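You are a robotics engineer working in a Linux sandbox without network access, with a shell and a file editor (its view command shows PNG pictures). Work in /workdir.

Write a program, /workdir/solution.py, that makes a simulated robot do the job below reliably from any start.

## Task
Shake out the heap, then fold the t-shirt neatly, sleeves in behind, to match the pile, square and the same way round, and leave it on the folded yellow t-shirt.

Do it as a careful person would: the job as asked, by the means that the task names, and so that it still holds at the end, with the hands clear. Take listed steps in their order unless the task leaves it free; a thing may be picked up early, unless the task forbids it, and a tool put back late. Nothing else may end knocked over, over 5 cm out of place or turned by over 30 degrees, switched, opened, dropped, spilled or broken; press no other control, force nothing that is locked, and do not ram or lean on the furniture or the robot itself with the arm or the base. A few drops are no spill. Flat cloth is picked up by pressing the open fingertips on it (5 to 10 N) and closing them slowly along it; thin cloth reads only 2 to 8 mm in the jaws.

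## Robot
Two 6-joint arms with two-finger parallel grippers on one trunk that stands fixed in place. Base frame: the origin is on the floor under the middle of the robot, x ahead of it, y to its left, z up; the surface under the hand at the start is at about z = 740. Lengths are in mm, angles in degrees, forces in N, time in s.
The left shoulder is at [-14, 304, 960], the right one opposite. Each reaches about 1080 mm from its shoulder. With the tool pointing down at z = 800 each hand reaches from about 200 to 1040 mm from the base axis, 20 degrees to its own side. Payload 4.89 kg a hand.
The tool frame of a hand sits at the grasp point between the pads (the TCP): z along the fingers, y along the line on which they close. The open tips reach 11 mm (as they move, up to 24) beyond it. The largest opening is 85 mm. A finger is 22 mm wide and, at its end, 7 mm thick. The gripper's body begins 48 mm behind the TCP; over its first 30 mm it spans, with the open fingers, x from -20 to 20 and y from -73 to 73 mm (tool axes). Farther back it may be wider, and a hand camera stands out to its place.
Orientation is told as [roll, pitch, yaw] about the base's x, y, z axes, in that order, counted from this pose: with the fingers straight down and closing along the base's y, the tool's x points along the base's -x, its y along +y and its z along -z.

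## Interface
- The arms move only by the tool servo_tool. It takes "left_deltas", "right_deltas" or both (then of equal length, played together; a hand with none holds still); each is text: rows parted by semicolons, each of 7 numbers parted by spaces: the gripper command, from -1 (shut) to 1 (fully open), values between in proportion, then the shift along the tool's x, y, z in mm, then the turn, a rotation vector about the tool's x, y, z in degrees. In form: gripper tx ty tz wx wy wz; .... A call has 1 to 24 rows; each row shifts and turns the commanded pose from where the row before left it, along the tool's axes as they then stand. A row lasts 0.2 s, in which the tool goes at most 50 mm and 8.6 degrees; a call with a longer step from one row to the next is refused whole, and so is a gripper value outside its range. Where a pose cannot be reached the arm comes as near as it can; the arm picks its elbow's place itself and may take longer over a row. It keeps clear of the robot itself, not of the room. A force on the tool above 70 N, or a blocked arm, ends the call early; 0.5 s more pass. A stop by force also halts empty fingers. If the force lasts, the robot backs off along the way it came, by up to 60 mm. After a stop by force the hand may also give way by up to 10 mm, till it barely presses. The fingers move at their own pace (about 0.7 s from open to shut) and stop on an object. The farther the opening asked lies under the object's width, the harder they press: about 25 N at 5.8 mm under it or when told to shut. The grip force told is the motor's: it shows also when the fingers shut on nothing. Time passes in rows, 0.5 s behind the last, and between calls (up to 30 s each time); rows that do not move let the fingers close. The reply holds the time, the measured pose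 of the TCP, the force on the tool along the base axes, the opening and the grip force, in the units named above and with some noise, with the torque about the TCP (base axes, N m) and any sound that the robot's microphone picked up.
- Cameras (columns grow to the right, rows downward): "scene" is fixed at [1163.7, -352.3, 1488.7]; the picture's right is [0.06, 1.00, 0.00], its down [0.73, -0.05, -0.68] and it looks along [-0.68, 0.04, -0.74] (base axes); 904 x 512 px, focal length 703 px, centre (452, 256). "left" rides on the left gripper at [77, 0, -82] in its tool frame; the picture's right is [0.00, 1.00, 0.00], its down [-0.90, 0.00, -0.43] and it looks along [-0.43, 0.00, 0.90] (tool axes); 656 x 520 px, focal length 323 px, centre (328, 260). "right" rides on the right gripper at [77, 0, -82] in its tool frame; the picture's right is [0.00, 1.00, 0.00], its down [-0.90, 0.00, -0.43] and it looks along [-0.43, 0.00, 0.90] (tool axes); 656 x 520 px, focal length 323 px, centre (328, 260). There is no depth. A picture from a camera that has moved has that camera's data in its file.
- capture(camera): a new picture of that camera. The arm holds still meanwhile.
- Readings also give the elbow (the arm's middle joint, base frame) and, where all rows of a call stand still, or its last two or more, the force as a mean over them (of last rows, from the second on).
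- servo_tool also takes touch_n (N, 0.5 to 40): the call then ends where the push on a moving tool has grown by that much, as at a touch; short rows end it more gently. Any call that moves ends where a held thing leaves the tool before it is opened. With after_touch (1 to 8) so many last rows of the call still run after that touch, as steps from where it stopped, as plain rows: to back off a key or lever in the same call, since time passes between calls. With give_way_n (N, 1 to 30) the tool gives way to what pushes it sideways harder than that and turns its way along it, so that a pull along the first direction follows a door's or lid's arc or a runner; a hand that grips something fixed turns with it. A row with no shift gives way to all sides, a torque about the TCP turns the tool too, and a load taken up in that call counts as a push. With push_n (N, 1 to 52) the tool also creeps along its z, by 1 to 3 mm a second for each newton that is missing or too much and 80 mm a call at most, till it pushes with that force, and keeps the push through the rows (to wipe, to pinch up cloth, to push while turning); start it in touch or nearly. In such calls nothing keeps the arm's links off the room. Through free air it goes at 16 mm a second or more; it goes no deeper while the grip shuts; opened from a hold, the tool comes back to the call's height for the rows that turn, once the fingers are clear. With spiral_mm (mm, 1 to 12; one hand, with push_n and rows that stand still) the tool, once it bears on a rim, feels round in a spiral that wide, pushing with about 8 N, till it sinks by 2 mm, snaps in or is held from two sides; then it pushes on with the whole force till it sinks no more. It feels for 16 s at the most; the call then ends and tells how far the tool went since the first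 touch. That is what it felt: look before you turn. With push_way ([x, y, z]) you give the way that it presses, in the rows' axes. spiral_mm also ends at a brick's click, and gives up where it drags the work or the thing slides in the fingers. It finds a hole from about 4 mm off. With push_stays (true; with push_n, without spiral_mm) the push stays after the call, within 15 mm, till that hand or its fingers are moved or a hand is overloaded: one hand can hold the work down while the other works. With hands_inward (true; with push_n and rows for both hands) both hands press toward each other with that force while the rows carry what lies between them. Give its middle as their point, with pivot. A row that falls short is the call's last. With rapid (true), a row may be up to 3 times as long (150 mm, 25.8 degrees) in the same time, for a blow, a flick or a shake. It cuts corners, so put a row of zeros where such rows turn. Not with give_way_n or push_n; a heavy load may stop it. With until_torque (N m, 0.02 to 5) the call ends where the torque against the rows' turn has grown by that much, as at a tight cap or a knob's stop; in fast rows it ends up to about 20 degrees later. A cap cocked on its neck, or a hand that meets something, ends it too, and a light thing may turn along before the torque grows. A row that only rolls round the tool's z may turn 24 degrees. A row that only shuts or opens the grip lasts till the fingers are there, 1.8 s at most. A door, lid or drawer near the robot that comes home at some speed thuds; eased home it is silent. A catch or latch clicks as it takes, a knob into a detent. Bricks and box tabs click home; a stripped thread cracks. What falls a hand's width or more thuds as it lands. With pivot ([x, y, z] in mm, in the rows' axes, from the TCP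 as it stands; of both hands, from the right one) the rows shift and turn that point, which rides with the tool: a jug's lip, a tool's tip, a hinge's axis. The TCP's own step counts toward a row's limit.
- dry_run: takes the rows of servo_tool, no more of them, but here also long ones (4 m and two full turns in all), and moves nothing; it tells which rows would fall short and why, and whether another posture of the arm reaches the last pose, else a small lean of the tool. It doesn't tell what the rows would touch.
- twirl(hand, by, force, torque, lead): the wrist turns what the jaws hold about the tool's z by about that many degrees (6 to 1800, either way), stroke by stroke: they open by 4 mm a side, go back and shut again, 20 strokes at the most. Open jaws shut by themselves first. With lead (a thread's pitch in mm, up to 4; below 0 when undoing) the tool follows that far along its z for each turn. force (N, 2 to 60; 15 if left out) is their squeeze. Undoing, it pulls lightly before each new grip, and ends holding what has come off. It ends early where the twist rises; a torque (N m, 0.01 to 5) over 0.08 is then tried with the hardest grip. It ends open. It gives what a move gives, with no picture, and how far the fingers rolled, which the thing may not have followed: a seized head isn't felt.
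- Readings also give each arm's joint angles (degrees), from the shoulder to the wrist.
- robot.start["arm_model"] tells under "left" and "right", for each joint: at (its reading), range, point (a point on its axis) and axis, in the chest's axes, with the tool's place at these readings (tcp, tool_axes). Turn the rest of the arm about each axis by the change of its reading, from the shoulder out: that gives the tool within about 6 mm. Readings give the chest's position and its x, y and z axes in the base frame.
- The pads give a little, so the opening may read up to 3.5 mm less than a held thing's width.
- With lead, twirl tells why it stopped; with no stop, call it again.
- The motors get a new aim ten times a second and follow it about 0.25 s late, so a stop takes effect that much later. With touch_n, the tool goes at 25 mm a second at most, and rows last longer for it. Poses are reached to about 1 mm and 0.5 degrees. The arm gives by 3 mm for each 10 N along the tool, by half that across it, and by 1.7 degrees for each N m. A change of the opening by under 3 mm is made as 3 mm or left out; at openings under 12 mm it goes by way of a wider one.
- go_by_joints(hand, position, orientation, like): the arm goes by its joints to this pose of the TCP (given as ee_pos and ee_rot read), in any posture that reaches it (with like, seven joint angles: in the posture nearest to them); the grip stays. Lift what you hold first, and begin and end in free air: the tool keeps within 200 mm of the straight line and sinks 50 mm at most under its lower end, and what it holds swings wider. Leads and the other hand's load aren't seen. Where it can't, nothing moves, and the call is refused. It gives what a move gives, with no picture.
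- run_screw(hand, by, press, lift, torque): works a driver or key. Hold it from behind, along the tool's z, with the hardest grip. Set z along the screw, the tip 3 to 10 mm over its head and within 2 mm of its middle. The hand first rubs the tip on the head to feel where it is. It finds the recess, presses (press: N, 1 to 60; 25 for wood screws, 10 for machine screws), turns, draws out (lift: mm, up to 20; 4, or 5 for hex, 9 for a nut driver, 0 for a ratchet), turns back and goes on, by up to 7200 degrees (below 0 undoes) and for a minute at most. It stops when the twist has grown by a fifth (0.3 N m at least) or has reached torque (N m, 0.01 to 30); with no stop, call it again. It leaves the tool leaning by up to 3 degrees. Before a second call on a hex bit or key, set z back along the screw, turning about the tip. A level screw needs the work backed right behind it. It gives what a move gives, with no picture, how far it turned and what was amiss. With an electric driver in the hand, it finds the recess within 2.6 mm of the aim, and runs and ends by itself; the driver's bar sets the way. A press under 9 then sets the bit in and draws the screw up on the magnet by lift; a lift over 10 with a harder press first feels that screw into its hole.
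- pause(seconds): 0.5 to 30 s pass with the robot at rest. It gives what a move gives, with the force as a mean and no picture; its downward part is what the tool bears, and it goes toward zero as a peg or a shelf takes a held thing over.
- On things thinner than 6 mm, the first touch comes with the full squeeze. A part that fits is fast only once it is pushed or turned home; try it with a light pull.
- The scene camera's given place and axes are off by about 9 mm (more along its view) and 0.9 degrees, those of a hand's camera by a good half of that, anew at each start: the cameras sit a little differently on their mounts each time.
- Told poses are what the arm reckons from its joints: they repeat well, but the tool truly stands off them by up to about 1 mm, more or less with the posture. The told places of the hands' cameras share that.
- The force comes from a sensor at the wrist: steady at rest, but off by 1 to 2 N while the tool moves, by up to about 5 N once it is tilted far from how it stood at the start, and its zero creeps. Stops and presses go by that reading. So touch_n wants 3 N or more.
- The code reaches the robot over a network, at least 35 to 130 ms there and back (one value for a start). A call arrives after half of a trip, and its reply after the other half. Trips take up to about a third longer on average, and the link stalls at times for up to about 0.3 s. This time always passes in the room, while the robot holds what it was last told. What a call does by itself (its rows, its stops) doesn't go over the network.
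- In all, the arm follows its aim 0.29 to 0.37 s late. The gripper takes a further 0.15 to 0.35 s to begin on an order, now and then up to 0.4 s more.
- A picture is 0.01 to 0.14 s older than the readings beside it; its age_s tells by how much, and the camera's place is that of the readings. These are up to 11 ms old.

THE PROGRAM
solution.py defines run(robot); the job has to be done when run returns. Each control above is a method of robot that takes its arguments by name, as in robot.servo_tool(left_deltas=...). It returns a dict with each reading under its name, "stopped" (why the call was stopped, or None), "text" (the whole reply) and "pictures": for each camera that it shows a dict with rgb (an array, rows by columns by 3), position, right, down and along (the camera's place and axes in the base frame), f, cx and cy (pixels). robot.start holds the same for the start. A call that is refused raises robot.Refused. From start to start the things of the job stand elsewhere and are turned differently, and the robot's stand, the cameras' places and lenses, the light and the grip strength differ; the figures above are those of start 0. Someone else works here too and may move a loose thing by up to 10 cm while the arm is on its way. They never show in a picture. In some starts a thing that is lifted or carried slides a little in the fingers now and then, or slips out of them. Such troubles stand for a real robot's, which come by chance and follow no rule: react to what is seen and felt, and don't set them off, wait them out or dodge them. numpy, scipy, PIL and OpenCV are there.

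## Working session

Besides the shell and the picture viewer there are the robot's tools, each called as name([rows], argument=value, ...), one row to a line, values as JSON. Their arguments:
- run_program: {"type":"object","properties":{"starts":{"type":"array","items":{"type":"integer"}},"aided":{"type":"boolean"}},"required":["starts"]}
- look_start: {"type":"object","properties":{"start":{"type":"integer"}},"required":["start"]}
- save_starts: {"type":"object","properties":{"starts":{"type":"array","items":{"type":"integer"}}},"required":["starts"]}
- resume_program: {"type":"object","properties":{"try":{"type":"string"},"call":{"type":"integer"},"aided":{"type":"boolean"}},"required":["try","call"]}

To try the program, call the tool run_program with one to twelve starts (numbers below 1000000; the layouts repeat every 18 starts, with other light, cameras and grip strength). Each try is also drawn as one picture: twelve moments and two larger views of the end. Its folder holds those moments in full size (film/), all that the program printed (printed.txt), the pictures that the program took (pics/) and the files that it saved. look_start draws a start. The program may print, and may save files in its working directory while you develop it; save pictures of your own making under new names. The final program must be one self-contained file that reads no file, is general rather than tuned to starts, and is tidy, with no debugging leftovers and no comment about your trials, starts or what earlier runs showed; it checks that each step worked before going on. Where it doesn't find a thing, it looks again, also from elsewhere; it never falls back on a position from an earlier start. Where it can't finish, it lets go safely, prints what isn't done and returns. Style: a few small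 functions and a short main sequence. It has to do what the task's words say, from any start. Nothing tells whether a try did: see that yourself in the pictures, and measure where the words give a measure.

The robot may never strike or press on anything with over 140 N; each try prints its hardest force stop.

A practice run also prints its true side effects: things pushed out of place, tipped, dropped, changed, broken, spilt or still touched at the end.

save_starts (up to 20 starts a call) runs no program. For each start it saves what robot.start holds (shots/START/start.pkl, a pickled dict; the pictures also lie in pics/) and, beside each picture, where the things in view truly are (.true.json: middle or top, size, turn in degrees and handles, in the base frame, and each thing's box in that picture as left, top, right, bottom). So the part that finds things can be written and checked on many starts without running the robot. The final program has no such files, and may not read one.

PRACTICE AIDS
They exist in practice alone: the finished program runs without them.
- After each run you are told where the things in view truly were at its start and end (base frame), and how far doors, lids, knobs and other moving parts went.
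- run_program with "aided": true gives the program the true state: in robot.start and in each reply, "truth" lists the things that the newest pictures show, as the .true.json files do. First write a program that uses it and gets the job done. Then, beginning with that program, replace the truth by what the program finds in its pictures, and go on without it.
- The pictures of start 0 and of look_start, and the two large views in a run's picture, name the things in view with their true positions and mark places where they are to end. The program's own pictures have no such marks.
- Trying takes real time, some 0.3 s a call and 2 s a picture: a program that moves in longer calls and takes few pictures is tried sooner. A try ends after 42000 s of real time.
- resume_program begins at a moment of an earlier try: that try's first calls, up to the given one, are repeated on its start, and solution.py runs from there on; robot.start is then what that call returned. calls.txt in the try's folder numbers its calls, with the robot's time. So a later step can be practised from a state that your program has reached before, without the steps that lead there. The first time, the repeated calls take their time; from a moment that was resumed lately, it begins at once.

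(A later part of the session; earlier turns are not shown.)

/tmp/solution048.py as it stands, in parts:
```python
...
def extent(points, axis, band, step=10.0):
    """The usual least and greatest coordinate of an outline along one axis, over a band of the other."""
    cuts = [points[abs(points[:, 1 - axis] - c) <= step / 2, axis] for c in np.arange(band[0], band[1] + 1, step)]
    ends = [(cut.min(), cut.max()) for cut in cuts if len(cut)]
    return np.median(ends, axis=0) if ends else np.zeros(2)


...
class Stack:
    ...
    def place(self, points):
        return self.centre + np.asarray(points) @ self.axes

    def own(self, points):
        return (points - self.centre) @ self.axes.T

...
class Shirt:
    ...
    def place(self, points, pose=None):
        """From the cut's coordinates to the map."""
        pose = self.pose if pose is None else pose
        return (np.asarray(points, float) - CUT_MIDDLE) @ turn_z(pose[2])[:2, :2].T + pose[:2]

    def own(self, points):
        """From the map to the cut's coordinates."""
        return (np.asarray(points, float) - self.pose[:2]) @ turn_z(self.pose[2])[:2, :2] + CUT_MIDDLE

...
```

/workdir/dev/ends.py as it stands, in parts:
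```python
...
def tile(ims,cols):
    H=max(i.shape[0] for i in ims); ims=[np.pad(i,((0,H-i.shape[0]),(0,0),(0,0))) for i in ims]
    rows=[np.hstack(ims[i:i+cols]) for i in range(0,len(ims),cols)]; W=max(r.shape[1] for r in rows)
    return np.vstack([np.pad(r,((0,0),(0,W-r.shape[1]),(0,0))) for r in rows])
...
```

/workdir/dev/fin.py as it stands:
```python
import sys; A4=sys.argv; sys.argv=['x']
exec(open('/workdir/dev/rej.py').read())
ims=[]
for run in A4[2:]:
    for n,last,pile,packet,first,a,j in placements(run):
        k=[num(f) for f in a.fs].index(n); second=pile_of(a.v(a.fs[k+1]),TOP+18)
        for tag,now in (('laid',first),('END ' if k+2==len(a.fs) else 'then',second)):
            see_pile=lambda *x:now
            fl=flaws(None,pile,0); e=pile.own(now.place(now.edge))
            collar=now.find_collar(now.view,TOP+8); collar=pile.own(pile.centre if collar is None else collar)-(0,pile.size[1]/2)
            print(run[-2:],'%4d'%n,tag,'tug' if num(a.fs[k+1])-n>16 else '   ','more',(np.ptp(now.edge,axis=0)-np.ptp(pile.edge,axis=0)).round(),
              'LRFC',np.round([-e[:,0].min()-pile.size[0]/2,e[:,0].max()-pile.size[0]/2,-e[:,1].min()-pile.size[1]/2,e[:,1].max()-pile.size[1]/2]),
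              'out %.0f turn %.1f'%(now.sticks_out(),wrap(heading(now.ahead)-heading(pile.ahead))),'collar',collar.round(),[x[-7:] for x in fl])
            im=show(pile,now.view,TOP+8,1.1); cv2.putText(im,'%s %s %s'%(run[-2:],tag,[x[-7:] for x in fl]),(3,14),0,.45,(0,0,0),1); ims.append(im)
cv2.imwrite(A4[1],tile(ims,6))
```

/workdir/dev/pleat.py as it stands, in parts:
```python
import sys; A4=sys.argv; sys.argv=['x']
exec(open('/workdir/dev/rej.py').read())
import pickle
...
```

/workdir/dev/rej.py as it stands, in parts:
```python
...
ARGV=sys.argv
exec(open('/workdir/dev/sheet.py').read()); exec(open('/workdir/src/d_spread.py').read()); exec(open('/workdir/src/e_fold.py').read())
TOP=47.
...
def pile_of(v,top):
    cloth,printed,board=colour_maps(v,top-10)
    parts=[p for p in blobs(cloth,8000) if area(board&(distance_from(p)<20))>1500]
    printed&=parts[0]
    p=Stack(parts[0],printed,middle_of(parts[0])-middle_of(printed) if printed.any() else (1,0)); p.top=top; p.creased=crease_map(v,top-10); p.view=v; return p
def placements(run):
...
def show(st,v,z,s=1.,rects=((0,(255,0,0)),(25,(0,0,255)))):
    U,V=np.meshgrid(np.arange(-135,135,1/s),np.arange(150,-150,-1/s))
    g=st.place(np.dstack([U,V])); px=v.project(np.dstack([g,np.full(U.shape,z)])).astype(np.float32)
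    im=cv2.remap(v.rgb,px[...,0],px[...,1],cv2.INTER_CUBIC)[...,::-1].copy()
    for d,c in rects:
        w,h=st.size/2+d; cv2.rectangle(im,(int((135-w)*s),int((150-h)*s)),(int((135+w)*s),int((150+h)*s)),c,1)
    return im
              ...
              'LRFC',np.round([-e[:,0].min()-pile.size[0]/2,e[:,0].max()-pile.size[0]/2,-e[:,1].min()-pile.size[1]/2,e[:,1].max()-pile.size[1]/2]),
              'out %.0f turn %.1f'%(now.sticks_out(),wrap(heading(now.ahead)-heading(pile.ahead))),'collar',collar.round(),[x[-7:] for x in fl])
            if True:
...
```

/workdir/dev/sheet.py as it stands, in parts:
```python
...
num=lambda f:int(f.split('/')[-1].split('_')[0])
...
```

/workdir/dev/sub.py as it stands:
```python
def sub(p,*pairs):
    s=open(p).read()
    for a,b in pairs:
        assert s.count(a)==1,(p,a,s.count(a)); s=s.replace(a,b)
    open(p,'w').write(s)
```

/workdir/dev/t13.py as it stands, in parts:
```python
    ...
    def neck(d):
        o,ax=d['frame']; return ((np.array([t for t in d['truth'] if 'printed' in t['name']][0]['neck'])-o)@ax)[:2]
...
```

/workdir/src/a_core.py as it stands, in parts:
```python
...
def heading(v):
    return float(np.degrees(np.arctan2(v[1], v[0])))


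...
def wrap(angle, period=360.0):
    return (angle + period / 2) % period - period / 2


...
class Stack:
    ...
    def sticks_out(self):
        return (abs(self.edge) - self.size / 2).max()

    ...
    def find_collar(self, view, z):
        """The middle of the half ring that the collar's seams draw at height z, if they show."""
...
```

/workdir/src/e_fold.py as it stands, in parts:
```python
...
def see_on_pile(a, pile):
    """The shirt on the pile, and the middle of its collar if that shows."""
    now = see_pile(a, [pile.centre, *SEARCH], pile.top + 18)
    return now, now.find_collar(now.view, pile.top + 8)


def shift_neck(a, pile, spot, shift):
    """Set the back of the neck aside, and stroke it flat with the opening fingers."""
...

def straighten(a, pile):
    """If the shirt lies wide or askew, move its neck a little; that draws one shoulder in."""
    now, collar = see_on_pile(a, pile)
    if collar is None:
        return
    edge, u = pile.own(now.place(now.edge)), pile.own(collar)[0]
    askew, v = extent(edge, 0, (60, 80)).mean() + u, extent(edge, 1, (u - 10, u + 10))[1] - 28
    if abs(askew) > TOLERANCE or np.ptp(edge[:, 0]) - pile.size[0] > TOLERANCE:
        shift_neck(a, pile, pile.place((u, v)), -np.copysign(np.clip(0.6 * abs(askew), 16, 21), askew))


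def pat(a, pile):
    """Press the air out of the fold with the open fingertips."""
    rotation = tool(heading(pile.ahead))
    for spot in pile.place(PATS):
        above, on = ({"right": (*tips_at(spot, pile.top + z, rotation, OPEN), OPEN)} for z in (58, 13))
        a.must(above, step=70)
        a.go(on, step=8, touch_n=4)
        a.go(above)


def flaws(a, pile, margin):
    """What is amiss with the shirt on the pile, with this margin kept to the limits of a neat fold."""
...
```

View /tmp/a.png

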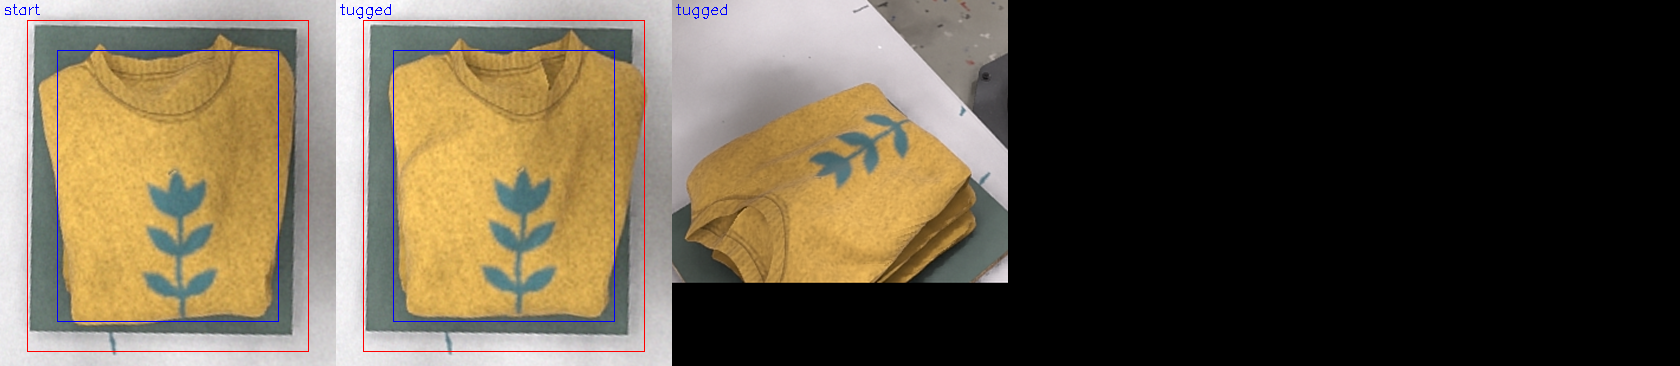

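```bash
cd /workdir; python3 - <<'E'
exec(open('dev/sub.py').read())
s=open('src/e_fold.py').read()
old=s[s.index("def straighten("):s.index("def pat(")]
new='''def straighten(a, pile):
    """If the shirt lies askew, move its collar end over; a longer shift would pleat the neck."""
    now, collar = see_on_pile(a, pile)
    if collar is None:
        return
    edge, u = pile.own(now.place(now.edge)), pile.own(collar)[0]
    askew, v = extent(edge, 0, (60, 80)).mean() + u, extent(edge, 1, (u - 10, u + 10))[1] - 16
    if abs(askew) > 12:
        shift_neck(a, pile, pile.place((u, v)), -np.copysign(np.clip(0.4 * abs(askew), 12, 16), askew))


'''
sub('src/e_fold.py',(old,new),("    straighten(a, pile)\n    pat(","    if flaws(a, pile, margin):\n        straighten(a, pile)\n    pat("))
E
dev/b.sh dev/hook.py dev/v1.py; timeout 170 python3 dev/fake.py 0 8 2>&1 | tail -8; dev/b.sh; python3 -m pyflakes solution.py 2>&1 | head; cp solution.py /tmp/solution054.py; rm -rf /tmp/src054; cp -r src /tmp/src054; diff /tmp/solution048.py solution.py; grep -n "print(\|open(\|imwrite\|truth" solution.py
```

```text
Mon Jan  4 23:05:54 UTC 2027
== 0
The t-shirt is not neatly folded on the pile: its front does not show on top
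== 8
The t-shirt is not neatly folded on the pile: its front does not show on top
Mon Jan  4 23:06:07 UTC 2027
python3.13: No module named pyflakes
322a323,325
>     def within(self, grid, depth):
>         return values_at(distance_from(~self.mask), grid.reshape(-1, 2)).reshape(grid.shape[:2]) > depth
> 
326d328
<         inner = values_at(distance_from(~self.mask), grid.reshape(-1, 2)).reshape(grid.shape[:2]) > 7
328c330
<         seams = inner * (du + 1j * dv) ** 2 / (du ** 2 + dv ** 2 + 0.02 ** 2)
---
>         seams = self.within(grid, 7) * (du + 1j * dv) ** 2 / (du ** 2 + dv ** 2 + 0.02 ** 2)
333a336,341
>     def pleated(self, view, collar, z):
>         """Does a pleat cast its shadow along the back of the neck?"""
>         grid = collar + np.stack(np.mgrid[-33:34, -33:-2], -1) @ self.axes
>         slope = np.gradient(cv2.GaussianBlur(view.sample(np.log(view.rgb[..., 0] + 5.0), grid, z), (0, 0), 1.5), axis=0)
>         return abs((slope * self.within(grid, 5))[5:-5, 5:-5].mean(1)).max() > 0.045
> 
1050a1059,1072
> def shift_neck(a, pile, spot, shift):
>     """Set the back of the neck aside, and stroke it flat with the opening fingers."""
>     rotation = a.pose("right", at(spot, pile.top + 90), heading(pile.ahead))[1]
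>     pinch(a, {"right": (spot, rotation)}, 32, pile.top + 6, least=0)
>     tips = a.pos("right") + tip_reach(SHUT) * rotation[:, 2]
> 
>     def stop(u, v, z, opening=SHUT):
>         point = tips + at((u, v) @ pile.axes, z) - tip_reach(opening) * rotation[:, 2]
>         return {"right": (point, rotation, opening), "rows": 2}
>     a.go(stop(0, -4, 39), stop(shift, -4, 39), stop(shift, -1, 1), step=15)
>     a.go(*[stop(shift, -1, 1 - opening / 33, opening) for opening in (20, 35, 50, 66)])
>     release(a, "right", opening=66)
> 
> 
1052c1074
<     """If the shirt lies wide or askew, set the back of its neck a little aside; that draws one shoulder in."""
---
>     """If the shirt lies askew, move its collar end over; a longer shift would pleat the neck."""
1057,1064c1079,1081
<     askew, v = extent(edge, 0, (60, 80)).mean() + u, extent(edge, 1, (u - 10, u + 10))[1] - 28
<     if abs(askew) > TOLERANCE or np.ptp(edge[:, 0]) - pile.size[0] > TOLERANCE:
<         spot, shift = pile.place((u, v)), -np.copysign(np.clip(0.6 * abs(askew), 15, 22), askew)
<         rotation = a.pose("right", at(spot, pile.top + 90), heading(pile.ahead))[1]
<         pinch(a, {"right": (spot, rotation)}, 32, pile.top + 6, least=0)
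<         a.go(*[{"right": tips_at(pile.place((u + du, v + dv)), pile.top + z, rotation)}
<                for du, dv, z in ((0, -4, 45), (shift, -4, 45), (shift, -1, 7))], step=15)
<         release(a, "right", opening=50)
---
>     askew, v = extent(edge, 0, (60, 80)).mean() + u, extent(edge, 1, (u - 10, u + 10))[1] - 16
>     if abs(askew) > 12:
>         shift_neck(a, pile, pile.place((u, v)), -np.copysign(np.clip(0.4 * abs(askew), 12, 16), askew))
1088a1106
>              "its neck is pleated": now.pleated(now.view, collar, pile.top + 8),
1118c1136,1137
<     straighten(a, pile)
---
>     if flaws(a, pile, margin):
>         straighten(a, pile)
1162:        print("The t-shirt is not neatly folded on the pile:", trouble)
```

run_program(starts=[82,83,84,85,86,87,88,89,90,91])

```text
start 82: the program ran to its end; ended at 337 s after 187 calls; force stops 0; side effects: none; picture: runs/054_start82/film.png
truly, at the start (base frame, mm): yellow pile top [836.0, -278.0, 791.0], turned -122.0 degrees; yellow printed t-shirt middle [572.0, -533.0, 770.0], its own corners (two of the hem, then the upper outer ends) [[627.0, -577.0, 742.0], [584.0, -543.0, 741.0], [618.0, -435.0, 741.0], [561.0, -629.0, 741.0]], the middle of its top edge [529.0, -453.0, 744.0], 20% lying open
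truly, at the end (base frame, mm): yellow pile top [836.0, -278.0, 791.0], turned -122.0 degrees; yellow printed t-shirt middle [826.0, -279.0, 803.0], its own corners (two of the hem, then the upper outer ends) [[909.0, -298.0, 800.0], [908.0, -353.0, 795.0], [805.0, -349.0, 804.0], [842.0, -324.0, 809.0]], the middle of its top edge [921.0, -325.0, 792.0], 26% lying open; folded yellow t-shirt middle [830.0, -279.0, 780.0], turned -121.0 degrees; folded yellow t-shirt middle [845.0, -277.0, 759.0], turned -123.0 degrees; stock board middle [836.0, -278.0, 744.0], turned -122.0 degrees

start 83: the program ran to its end; ended at 410 s after 222 calls; force stops 0; side effects: none; picture: runs/054_start83/film.png
truly, at the start (base frame, mm): yellow pile top [856.0, -297.0, 791.0], turned -130.0 degrees; yellow printed t-shirt middle [602.0, -528.0, 770.0], its own corners (two of the hem, then the upper outer ends) [[547.0, -483.0, 742.0], [590.0, -518.0, 741.0], [556.0, -625.0, 741.0], [613.0, -432.0, 741.0]], the middle of its top edge [644.0, -608.0, 744.0], 20% lying open
truly, at the end (base frame, mm): yellow pile top [856.0, -297.0, 791.0], turned -130.0 degrees; yellow printed t-shirt middle [837.0, -295.0, 803.0], its own corners (two of the hem, then the upper outer ends) [[878.0, -318.0, 803.0], [907.0, -341.0, 803.0], [823.0, -392.0, 791.0], [829.0, -343.0, 808.0]], the middle of its top edge [931.0, -367.0, 792.0], 28% lying open; folded yellow t-shirt middle [849.0, -297.0, 780.0], turned -129.0 degrees; folded yellow t-shirt middle [864.0, -300.0, 759.0], turned -132.0 degrees; stock board middle [856.0, -297.0, 744.0], turned -130.0 degrees

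start 84: the program ran to its end; ended at 2203 s after 1165 calls; force stops 0; side effects: none; picture: runs/054_start84/film.png
truly, at the start (base frame, mm): yellow pile top [880.0, -293.0, 791.0], turned -148.0 degrees; yellow printed t-shirt middle [572.0, -533.0, 770.0], its own corners (two of the hem, then the upper outer ends) [[627.0, -577.0, 742.0], [584.0, -543.0, 741.0], [618.0, -435.0, 741.0], [561.0, -629.0, 741.0]], the middle of its top edge [529.0, -453.0, 744.0], 20% lying open
truly, at the end (base frame, mm): yellow pile top [880.0, -293.0, 791.0], turned -148.0 degrees; yellow printed t-shirt middle [872.0, -284.0, 803.0], its own corners (two of the hem, then the upper outer ends) [[933.0, -329.0, 797.0], [859.0, -364.0, 805.0], [865.0, -329.0, 801.0], [904.0, -330.0, 808.0]], the middle of its top edge [930.0, -374.0, 792.0], 28% lying open; folded yellow t-shirt middle [874.0, -291.0, 780.0], turned -147.0 degrees; folded yellow t-shirt middle [879.0, -299.0, 759.0], turned -150.0 degrees; stock board middle [880.0, -294.0, 744.0], turned -148.0 degrees

start 85: the program ran to its end; ended at 1357 s after 705 calls; force stops 0; side effects: none; picture: runs/054_start85/film.png
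truly, at the start (base frame, mm): yellow pile top [831.0, -267.0, 791.0], turned -145.0 degrees; yellow printed t-shirt middle [602.0, -528.0, 770.0], its own corners (two of the hem, then the upper outer ends) [[546.0, -483.0, 742.0], [590.0, -518.0, 741.0], [556.0, -625.0, 741.0], [613.0, -432.0, 741.0]], the middle of its top edge [644.0, -608.0, 744.0], 20% lying open
truly, at the end (base frame, mm): yellow pile top [831.0, -267.0, 791.0], turned -145.0 degrees; yellow printed t-shirt middle [822.0, -261.0, 804.0], its own corners (two of the hem, then the upper outer ends) [[867.0, -310.0, 807.0], [799.0, -317.0, 804.0], [796.0, -327.0, 804.0], [873.0, -262.0, 801.0]], the middle of its top edge [881.0, -354.0, 792.0], 27% lying open; folded yellow t-shirt middle [824.0, -265.0, 780.0], turned -144.0 degrees; folded yellow t-shirt middle [829.0, -274.0, 759.0], turned -147.0 degrees; stock board middle [831.0, -267.0, 744.0], turned -145.0 degrees

start 86: the program ran to its end; ended at 496 s after 268 calls; force stops 0; side effects: none; picture: runs/054_start86/film.png
truly, at the start (base frame, mm): yellow pile top [857.0, -277.0, 791.0], turned -152.0 degrees; yellow printed t-shirt middle [572.0, -533.0, 770.0], its own corners (two of the hem, then the upper outer ends) [[627.0, -577.0, 742.0], [584.0, -543.0, 741.0], [618.0, -435.0, 741.0], [561.0, -629.0, 741.0]], the middle of its top edge [529.0, -453.0, 744.0], 20% lying open; folded yellow t-shirt middle [851.0, -275.0, 780.0], turned -151.0 degrees
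truly, at the end (base frame, mm): yellow pile top [857.0, -277.0, 791.0], turned -152.0 degrees; yellow printed t-shirt middle [846.0, -277.0, 803.0], its own corners (two of the hem, then the upper outer ends) [[888.0, -332.0, 799.0], [874.0, -370.0, 803.0], [819.0, -304.0, 807.0], [924.0, -272.0, 800.0]], the middle of its top edge [885.0, -379.0, 795.0], 28% lying open; folded yellow t-shirt middle [851.0, -275.0, 780.0], turned -151.0 degrees; folded yellow t-shirt middle [858.0, -281.0, 759.0], turned -154.0 degrees; stock board middle [857.0, -277.0, 744.0], turned -152.0 degrees

start 87: the program ran to its end; ended at 1517 s after 802 calls; force stops 0; side effects: none; picture: runs/054_start87/film.png
truly, at the start (base frame, mm): yellow pile top [855.0, -288.0, 791.0], turned -115.0 degrees; yellow printed t-shirt middle [572.0, -533.0, 770.0], its own corners (two of the hem, then the upper outer ends) [[627.0, -577.0, 742.0], [584.0, -543.0, 741.0], [618.0, -436.0, 741.0], [561.0, -629.0, 741.0]], the middle of its top edge [529.0, -453.0, 744.0], 20% lying open
truly, at the end (base frame, mm): yellow pile top [855.0, -288.0, 791.0], turned -115.0 degrees; yellow printed t-shirt middle [837.0, -293.0, 803.0], its own corners (two of the hem, then the upper outer ends) [[932.0, -288.0, 795.0], [896.0, -341.0, 798.0], [865.0, -390.0, 802.0], [890.0, -262.0, 799.0]], the middle of its top edge [945.0, -340.0, 792.0], 29% lying open; folded yellow t-shirt middle [849.0, -290.0, 780.0], turned -114.0 degrees; folded yellow t-shirt middle [860.0, -290.0, 759.0], turned -116.0 degrees; stock board middle [855.0, -288.0, 744.0], turned -115.0 degrees

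start 88: the program ran to its end; ended at 342 s after 186 calls; force stops 0; side effects: none; picture: runs/054_start88/film.png
truly, at the start (base frame, mm): yellow pile top [799.0, -282.0, 791.0], turned -149.0 degrees; yellow printed t-shirt middle [572.0, -533.0, 770.0], its own corners (two of the hem, then the upper outer ends) [[627.0, -577.0, 742.0], [584.0, -543.0, 741.0], [618.0, -435.0, 741.0], [561.0, -629.0, 741.0]], the middle of its top edge [529.0, -453.0, 744.0], 20% lying open
truly, at the end (base frame, mm): yellow pile top [799.0, -282.0, 791.0], turned -149.0 degrees; yellow printed t-shirt middle [789.0, -281.0, 803.0], its own corners (two of the hem, then the upper outer ends) [[857.0, -350.0, 800.0], [815.0, -367.0, 809.0], [762.0, -323.0, 800.0], [816.0, -297.0, 800.0]], the middle of its top edge [845.0, -371.0, 794.0], 25% lying open; folded yellow t-shirt middle [793.0, -280.0, 780.0], turned -148.0 degrees; folded yellow t-shirt middle [799.0, -288.0, 759.0], turned -151.0 degrees; stock board middle [799.0, -282.0, 744.0], turned -149.0 degrees

start 89: the program ran to its end; ended at 620 s after 310 calls; force stops 0; side effects: none; picture: runs/054_start89/film.png
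truly, at the start (base frame, mm): yellow pile top [871.0, -308.0, 791.0], turned -146.0 degrees; yellow printed t-shirt middle [572.0, -533.0, 770.0], its own corners (two of the hem, then the upper outer ends) [[627.0, -577.0, 742.0], [584.0, -543.0, 741.0], [618.0, -436.0, 741.0], [561.0, -629.0, 741.0]], the middle of its top edge [529.0, -453.0, 744.0], 20% lying open
truly, at the end (base frame, mm): yellow pile top [871.0, -308.0, 791.0], turned -146.0 degrees; yellow printed t-shirt middle [859.0, -298.0, 803.0], its own corners (two of the hem, then the upper outer ends) [[912.0, -357.0, 800.0], [882.0, -383.0, 804.0], [799.0, -359.0, 794.0], [897.0, -294.0, 800.0]], the middle of its top edge [935.0, -388.0, 792.0], 28% lying open; folded yellow t-shirt middle [864.0, -306.0, 780.0], turned -145.0 degrees; folded yellow t-shirt middle [869.0, -315.0, 759.0], turned -148.0 degrees; stock board middle [871.0, -308.0, 744.0], turned -146.0 degrees

start 90: the program ran to its end; ended at 334 s after 186 calls; force stops 0; side effects: none; picture: runs/054_start90/film.png
truly, at the start (base frame, mm): yellow pile top [809.0, -281.0, 791.0], turned -128.0 degrees; yellow printed t-shirt middle [572.0, -533.0, 770.0], its own corners (two of the hem, then the upper outer ends) [[627.0, -577.0, 742.0], [584.0, -543.0, 741.0], [618.0, -435.0, 741.0], [561.0, -629.0, 741.0]], the middle of its top edge [529.0, -453.0, 744.0], 20% lying open
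truly, at the end (base frame, mm): yellow pile top [809.0, -281.0, 791.0], turned -128.0 degrees; yellow printed t-shirt middle [800.0, -279.0, 802.0], its own corners (two of the hem, then the upper outer ends) [[872.0, -319.0, 798.0], [849.0, -360.0, 795.0], [794.0, -368.0, 806.0], [832.0, -337.0, 813.0]], the middle of its top edge [895.0, -337.0, 792.0], 28% lying open; folded yellow t-shirt middle [802.0, -282.0, 780.0], turned -127.0 degrees; folded yellow t-shirt middle [817.0, -283.0, 759.0], turned -130.0 degrees; stock board middle [809.0, -281.0, 744.0], turned -128.0 degrees

start 91: the program ran to its end; ended at 347 s after 195 calls; force stops 0; side effects: none; picture: runs/054_start91/film.png
truly, at the start (base frame, mm): yellow pile top [831.0, -301.0, 791.0], turned -126.0 degrees; yellow printed t-shirt middle [572.0, -533.0, 770.0], its own corners (two of the hem, then the upper outer ends) [[627.0, -577.0, 742.0], [584.0, -543.0, 741.0], [618.0, -436.0, 741.0], [561.0, -629.0, 741.0]], the middle of its top edge [529.0, -453.0, 744.0], 20% lying open
truly, at the end (base frame, mm): yellow pile top [831.0, -301.0, 791.0], turned -126.0 degrees; yellow printed t-shirt middle [822.0, -299.0, 803.0], its own corners (two of the hem, then the upper outer ends) [[910.0, -348.0, 799.0], [881.0, -379.0, 801.0], [822.0, -331.0, 801.0], [804.0, -337.0, 807.0]], the middle of its top edge [915.0, -350.0, 803.0], 26% lying open; folded yellow t-shirt middle [824.0, -301.0, 780.0], turned -125.0 degrees; folded yellow t-shirt middle [840.0, -301.0, 759.0], turned -127.0 degrees; stock board middle [831.0, -301.0, 744.0], turned -126.0 degrees
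```

```bash
cd /workdir; cmp solution.py /tmp/solution054.py; grep -H . runs/054_*/printed.txt; python3 dev/fin.py /tmp/a.png runs/054_start*
```

```text
82  208 laid     more [20. 16.] LRFC [12. 11.  3. 13.] out 10 turn -0.5 collar [-9. -8.] []
82  208 END      more [21. 17.] LRFC [12. 12.  5. 13.] out 11 turn 0.0 collar [-9. -9.] []
83  245 laid     more [13. 17.] LRFC [-2. 20.  5.  7.] out 7 turn -3.5 collar [10. -6.] []
83  245 END      more [13. 16.] LRFC [-3. 20.  5.  7.] out 6 turn -3.5 collar [ 9. -6.] []
84  272 laid     more [23. 19.] LRFC [16. 10.  7. 18.] out 9 turn 2.8 collar [-12.   5.] []
84  272 then     more [24. 17.] LRFC [16. 11.  7. 17.] out 9 turn 2.7 collar [-12.   5.] []
84  655 laid     more [28.  6.] LRFC [14. 18.  4.  3.] out 6 turn 0.8 collar [22. -9.] ['o large']
84  655 then     more [27.  4.] LRFC [13. 18.  4.  1.] out 7 turn 0.8 collar [ 24. -10.] ['o large']
84  898 laid     more [24. 11.] LRFC [16. 11.  6.  9.] out 8 turn 1.0 collar [-21.  -4.] []
84  898 then     more [25. 13.] LRFC [16. 12.  7.  8.] out 7 turn 0.9 collar [-20.  -4.] ['o large']
84 1213 laid     more [17. 12.] LRFC [18.  1. 13.  9.] out 7 turn 4.6 collar [-16.  -3.] []
84 1213 then     more [16. 12.] LRFC [18.  2. 13.  9.] out 7 turn 4.4 collar [-15.  -2.] []
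85  246 laid     more [46. 27.] LRFC [14. 35. 10. 13.] out 16 turn -2.8 collar [-7.  3.] ['o large', 'he pile', 'cks out']
85  246 then     more [44. 27.] LRFC [13. 34. 11. 11.] out 16 turn -3.4 collar [-7.  2.] ['o large', 'he pile', 'cks out']
85  753 laid     more [9. 7.] LRFC [7. 7. 1. 7.] out 7 turn 0.6 collar [5. 1.] []
85  753 END      more [8. 8.] LRFC [8. 6. 2. 7.] out 7 turn 0.6 collar [7. 0.] []
86  295 laid     more [15. 12.] LRFC [-0. 22. -4. 10.] out 7 turn -4.9 collar [21.  4.] []
86  295 END      more [16. 11.] LRFC [ 1. 22. -4. 10.] out 6 turn -3.7 collar [21.  1.] []
87  286 laid     more [32.  7.] LRFC [ 6. 29.  1.  8.] out 15 turn -4.0 collar [15. -3.] ['o large', 'he pile']
87  286 then     more [32.  7.] LRFC [ 6. 29.  1.  8.] out 14 turn -3.7 collar [15. -4.] ['o large', 'he pile']
87  483 laid     more [26. 15.] LRFC [ 2. 35. -1.  4.] out 13 turn -6.9 collar [  6. -10.] ['o large', 'he pile']
87  483 then     more [26. 14.] LRFC [ 2. 35. -1.  4.] out 12 turn -6.9 collar [  6. -11.] ['o large', 'he pile']
87  676 laid     more [26. 18.] LRFC [18. 12. 12. 12.] out 8 turn 1.9 collar [-18.  -1.] ['o large']
87  676 then     more [26. 17.] LRFC [17. 13. 12. 12.] out 7 turn 2.2 collar [-18.  -2.] ['o large']
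87  850 laid     more [17. 24.] LRFC [-2. 22.  8.  7.] out 8 turn -5.3 collar [10. -2.] []
87  850 END      more [17. 23.] LRFC [-3. 22. 10.  7.] out 7 turn -4.7 collar [ 8. -2.] []
88  205 laid     more [6. 2.] LRFC [ 0.  8. -4.  8.] out 5 turn -1.7 collar [2. 1.] []
88  205 END      more [5. 4.] LRFC [-0.  9. -4.  8.] out 4 turn -1.1 collar [3. 1.] []
89  342 laid     more [15. 10.] LRFC [11.  8.  6.  6.] out 7 turn -0.0 collar [-9.  2.] []
89  342 END      more [16. 11.] LRFC [12.  9.  7.  6.] out 5 turn 0.5 collar [-8. -2.] []
90  207 laid     more [21. 14.] LRFC [17.  7.  5. 14.] out 10 turn 2.5 collar [-13.  -4.] []
90  207 END      more [21. 15.] LRFC [17.  6.  5. 14.] out 9 turn 2.0 collar [-13.  -3.] []
91  207 laid     more [10.  0.] LRFC [10.  4. -1.  3.] out 7 turn -0.2 collar [-25.  -8.] []
91  207 then     more [11.  0.] LRFC [10.  5. -1.  3.] out 8 turn -0.2 collar [-25.  -8.] []
```

View /tmp/a.png

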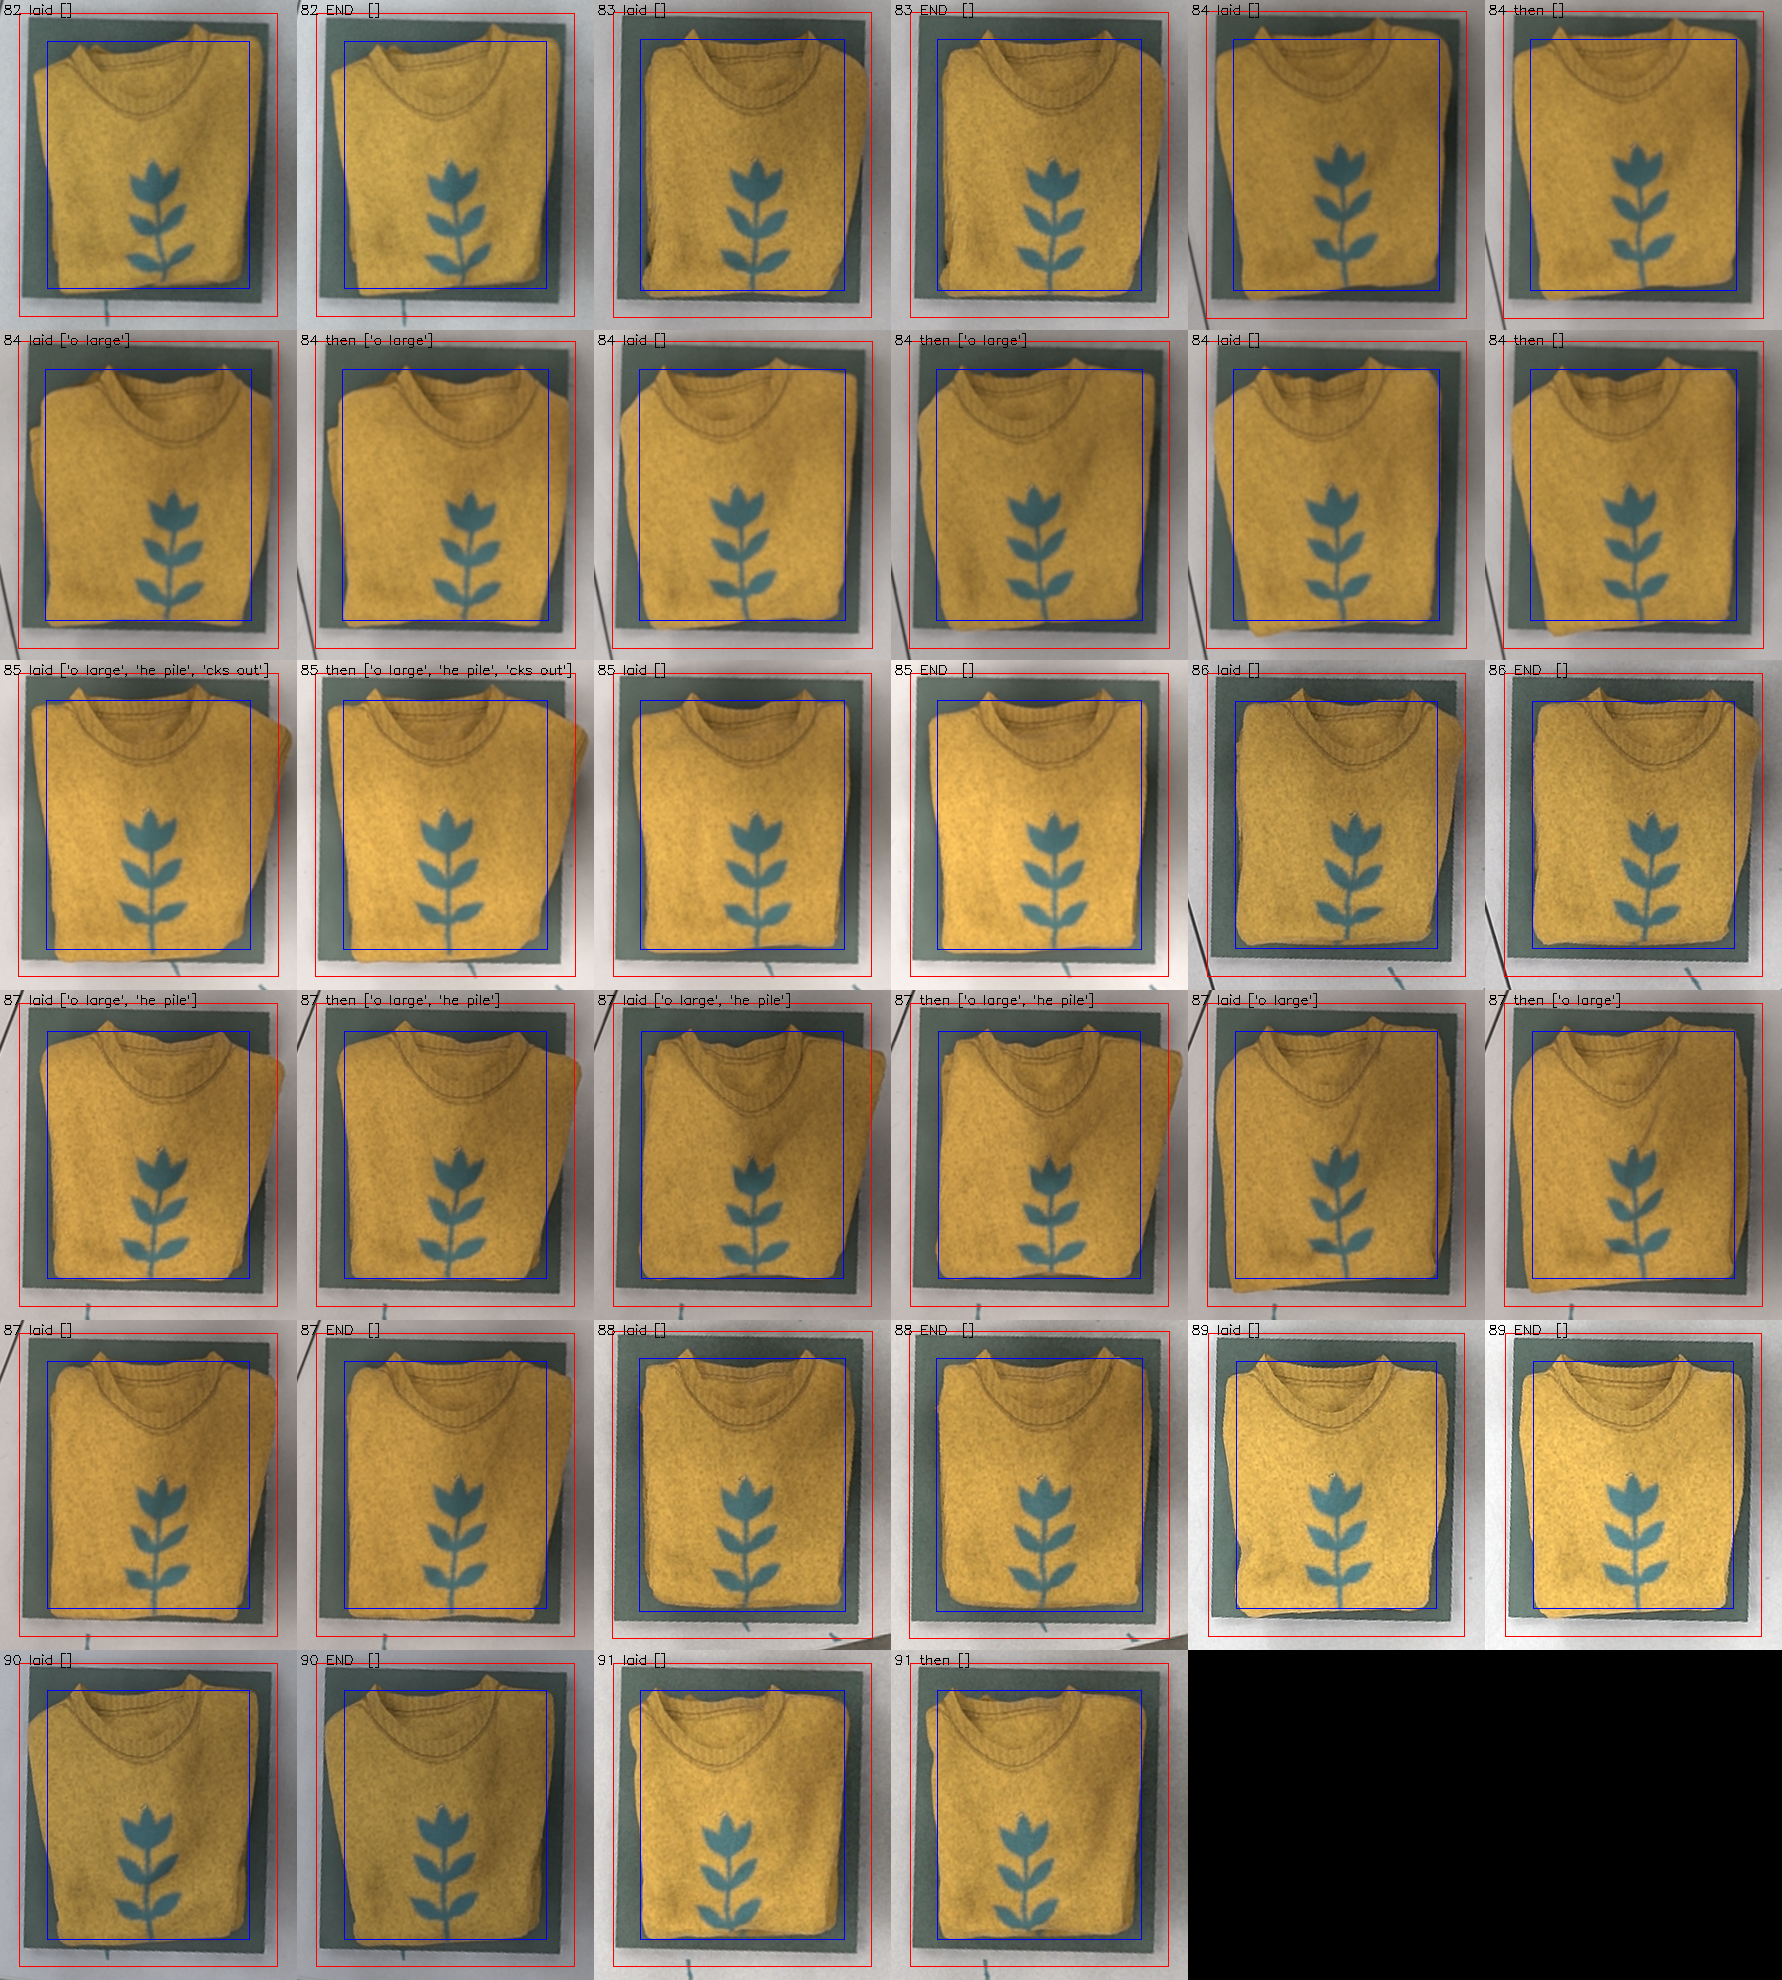

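```bash
cd /workdir; cat > dev/fin2.py <<'E'
import sys; A4=sys.argv; sys.argv=['x']
exec(open('/workdir/dev/rej.py').read())
ims=[]
for run in A4[2:]:
    for n,last,pile,packet,first,a,j in placements(run):
        k=[num(f) for f in a.fs].index(n)
        k+=2 if num(a.fs[k+1])-n<6 else 1
        now=pile_of(a.v(a.fs[k]),TOP+18); tag='END ' if k+1==len(a.fs) else 'then'
        see_pile=lambda *x:now
        fl=flaws(None,pile,0); e=pile.own(now.place(now.edge))
        collar=now.find_collar(now.view,TOP+8); collar=pile.own(pile.centre if collar is None else collar)-(0,pile.size[1]/2)
        print(run[-2:],'%4d'%n,tag,'more',(np.ptp(now.edge,axis=0)-np.ptp(pile.edge,axis=0)).round(),
          'LRFC',np.round([-e[:,0].min()-pile.size[0]/2,e[:,0].max()-pile.size[0]/2,-e[:,1].min()-pile.size[1]/2,e[:,1].max()-pile.size[1]/2]),
          'out %.0f turn %.1f'%(now.sticks_out(),wrap(heading(now.ahead)-heading(pile.ahead))),'collar',collar.round(),[x[-7:] for x in fl],[x[-7:] for x in flaws(None,pile,2)])
        im=show(pile,now.view,TOP+8,1.1); cv2.putText(im,'%s %s %s'%(run[-2:],tag,[x[-7:] for x in fl]),(3,14),0,.45,(0,0,0),1); ims.append(im)
cv2.imwrite(A4[1],tile(ims,6))
E
python3 dev/fin2.py /tmp/a.png runs/054_start8[457] runs/054_start91; python3 dev/sheet.py /tmp/b.png 14 0.17 runs/054_start85:270-760 runs/054_start84:300-660 runs/054_start89:30-345 runs/054_start86:30-300
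```

```text
84  272 then more [27. 21.] LRFC [13. 17.  4. 16.] out 8 turn -0.3 collar [1. 8.] ['o large'] ['o large']
84  655 then more [26.  6.] LRFC [13. 16.  3.  3.] out 7 turn 1.5 collar [21. -9.] ['o large'] ['o large']
84  898 then more [25. 13.] LRFC [16. 12.  7.  8.] out 7 turn 0.9 collar [-20.  -4.] ['o large'] ['o large']
84 1213 END  more [23. 18.] LRFC [16. 10. 12. 12.] out 8 turn 2.2 collar [-5.  3.] [] []
85  246 then more [44. 26.] LRFC [14. 33. 10. 12.] out 16 turn -3.0 collar [-7.  2.] ['o large', 'he pile', 'cks out'] ['o large', 'he pile', 'cks out']
85  753 END  more [8. 8.] LRFC [8. 6. 2. 7.] out 7 turn 0.6 collar [7. 0.] [] []
87  286 then more [35.  4.] LRFC [ 9. 29.  3. -4.] out 16 turn -5.2 collar [ 50. -57.] ['o large', 'he pile', 'cks out', 'f place', 'creased'] ['o large', 'he pile', 'cks out', 'f place', 'creased']
87  483 then more [20. 17.] LRFC [ 3. 31. -1.  7.] out 11 turn -6.7 collar [-3. -5.] ['he pile'] ['he pile']
87  676 then more [26. 18.] LRFC [15. 13.  9. 13.] out 6 turn 0.7 collar [-10.   3.] ['o large'] ['o large']
87  850 END  more [17. 23.] LRFC [-3. 22. 10.  7.] out 7 turn -4.7 collar [ 8. -2.] [] ['o large']
91  207 END  more [9. 7.] LRFC [ 4.  9. -3.  7.] out 7 turn -2.8 collar [-15.  -5.] [] []
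```

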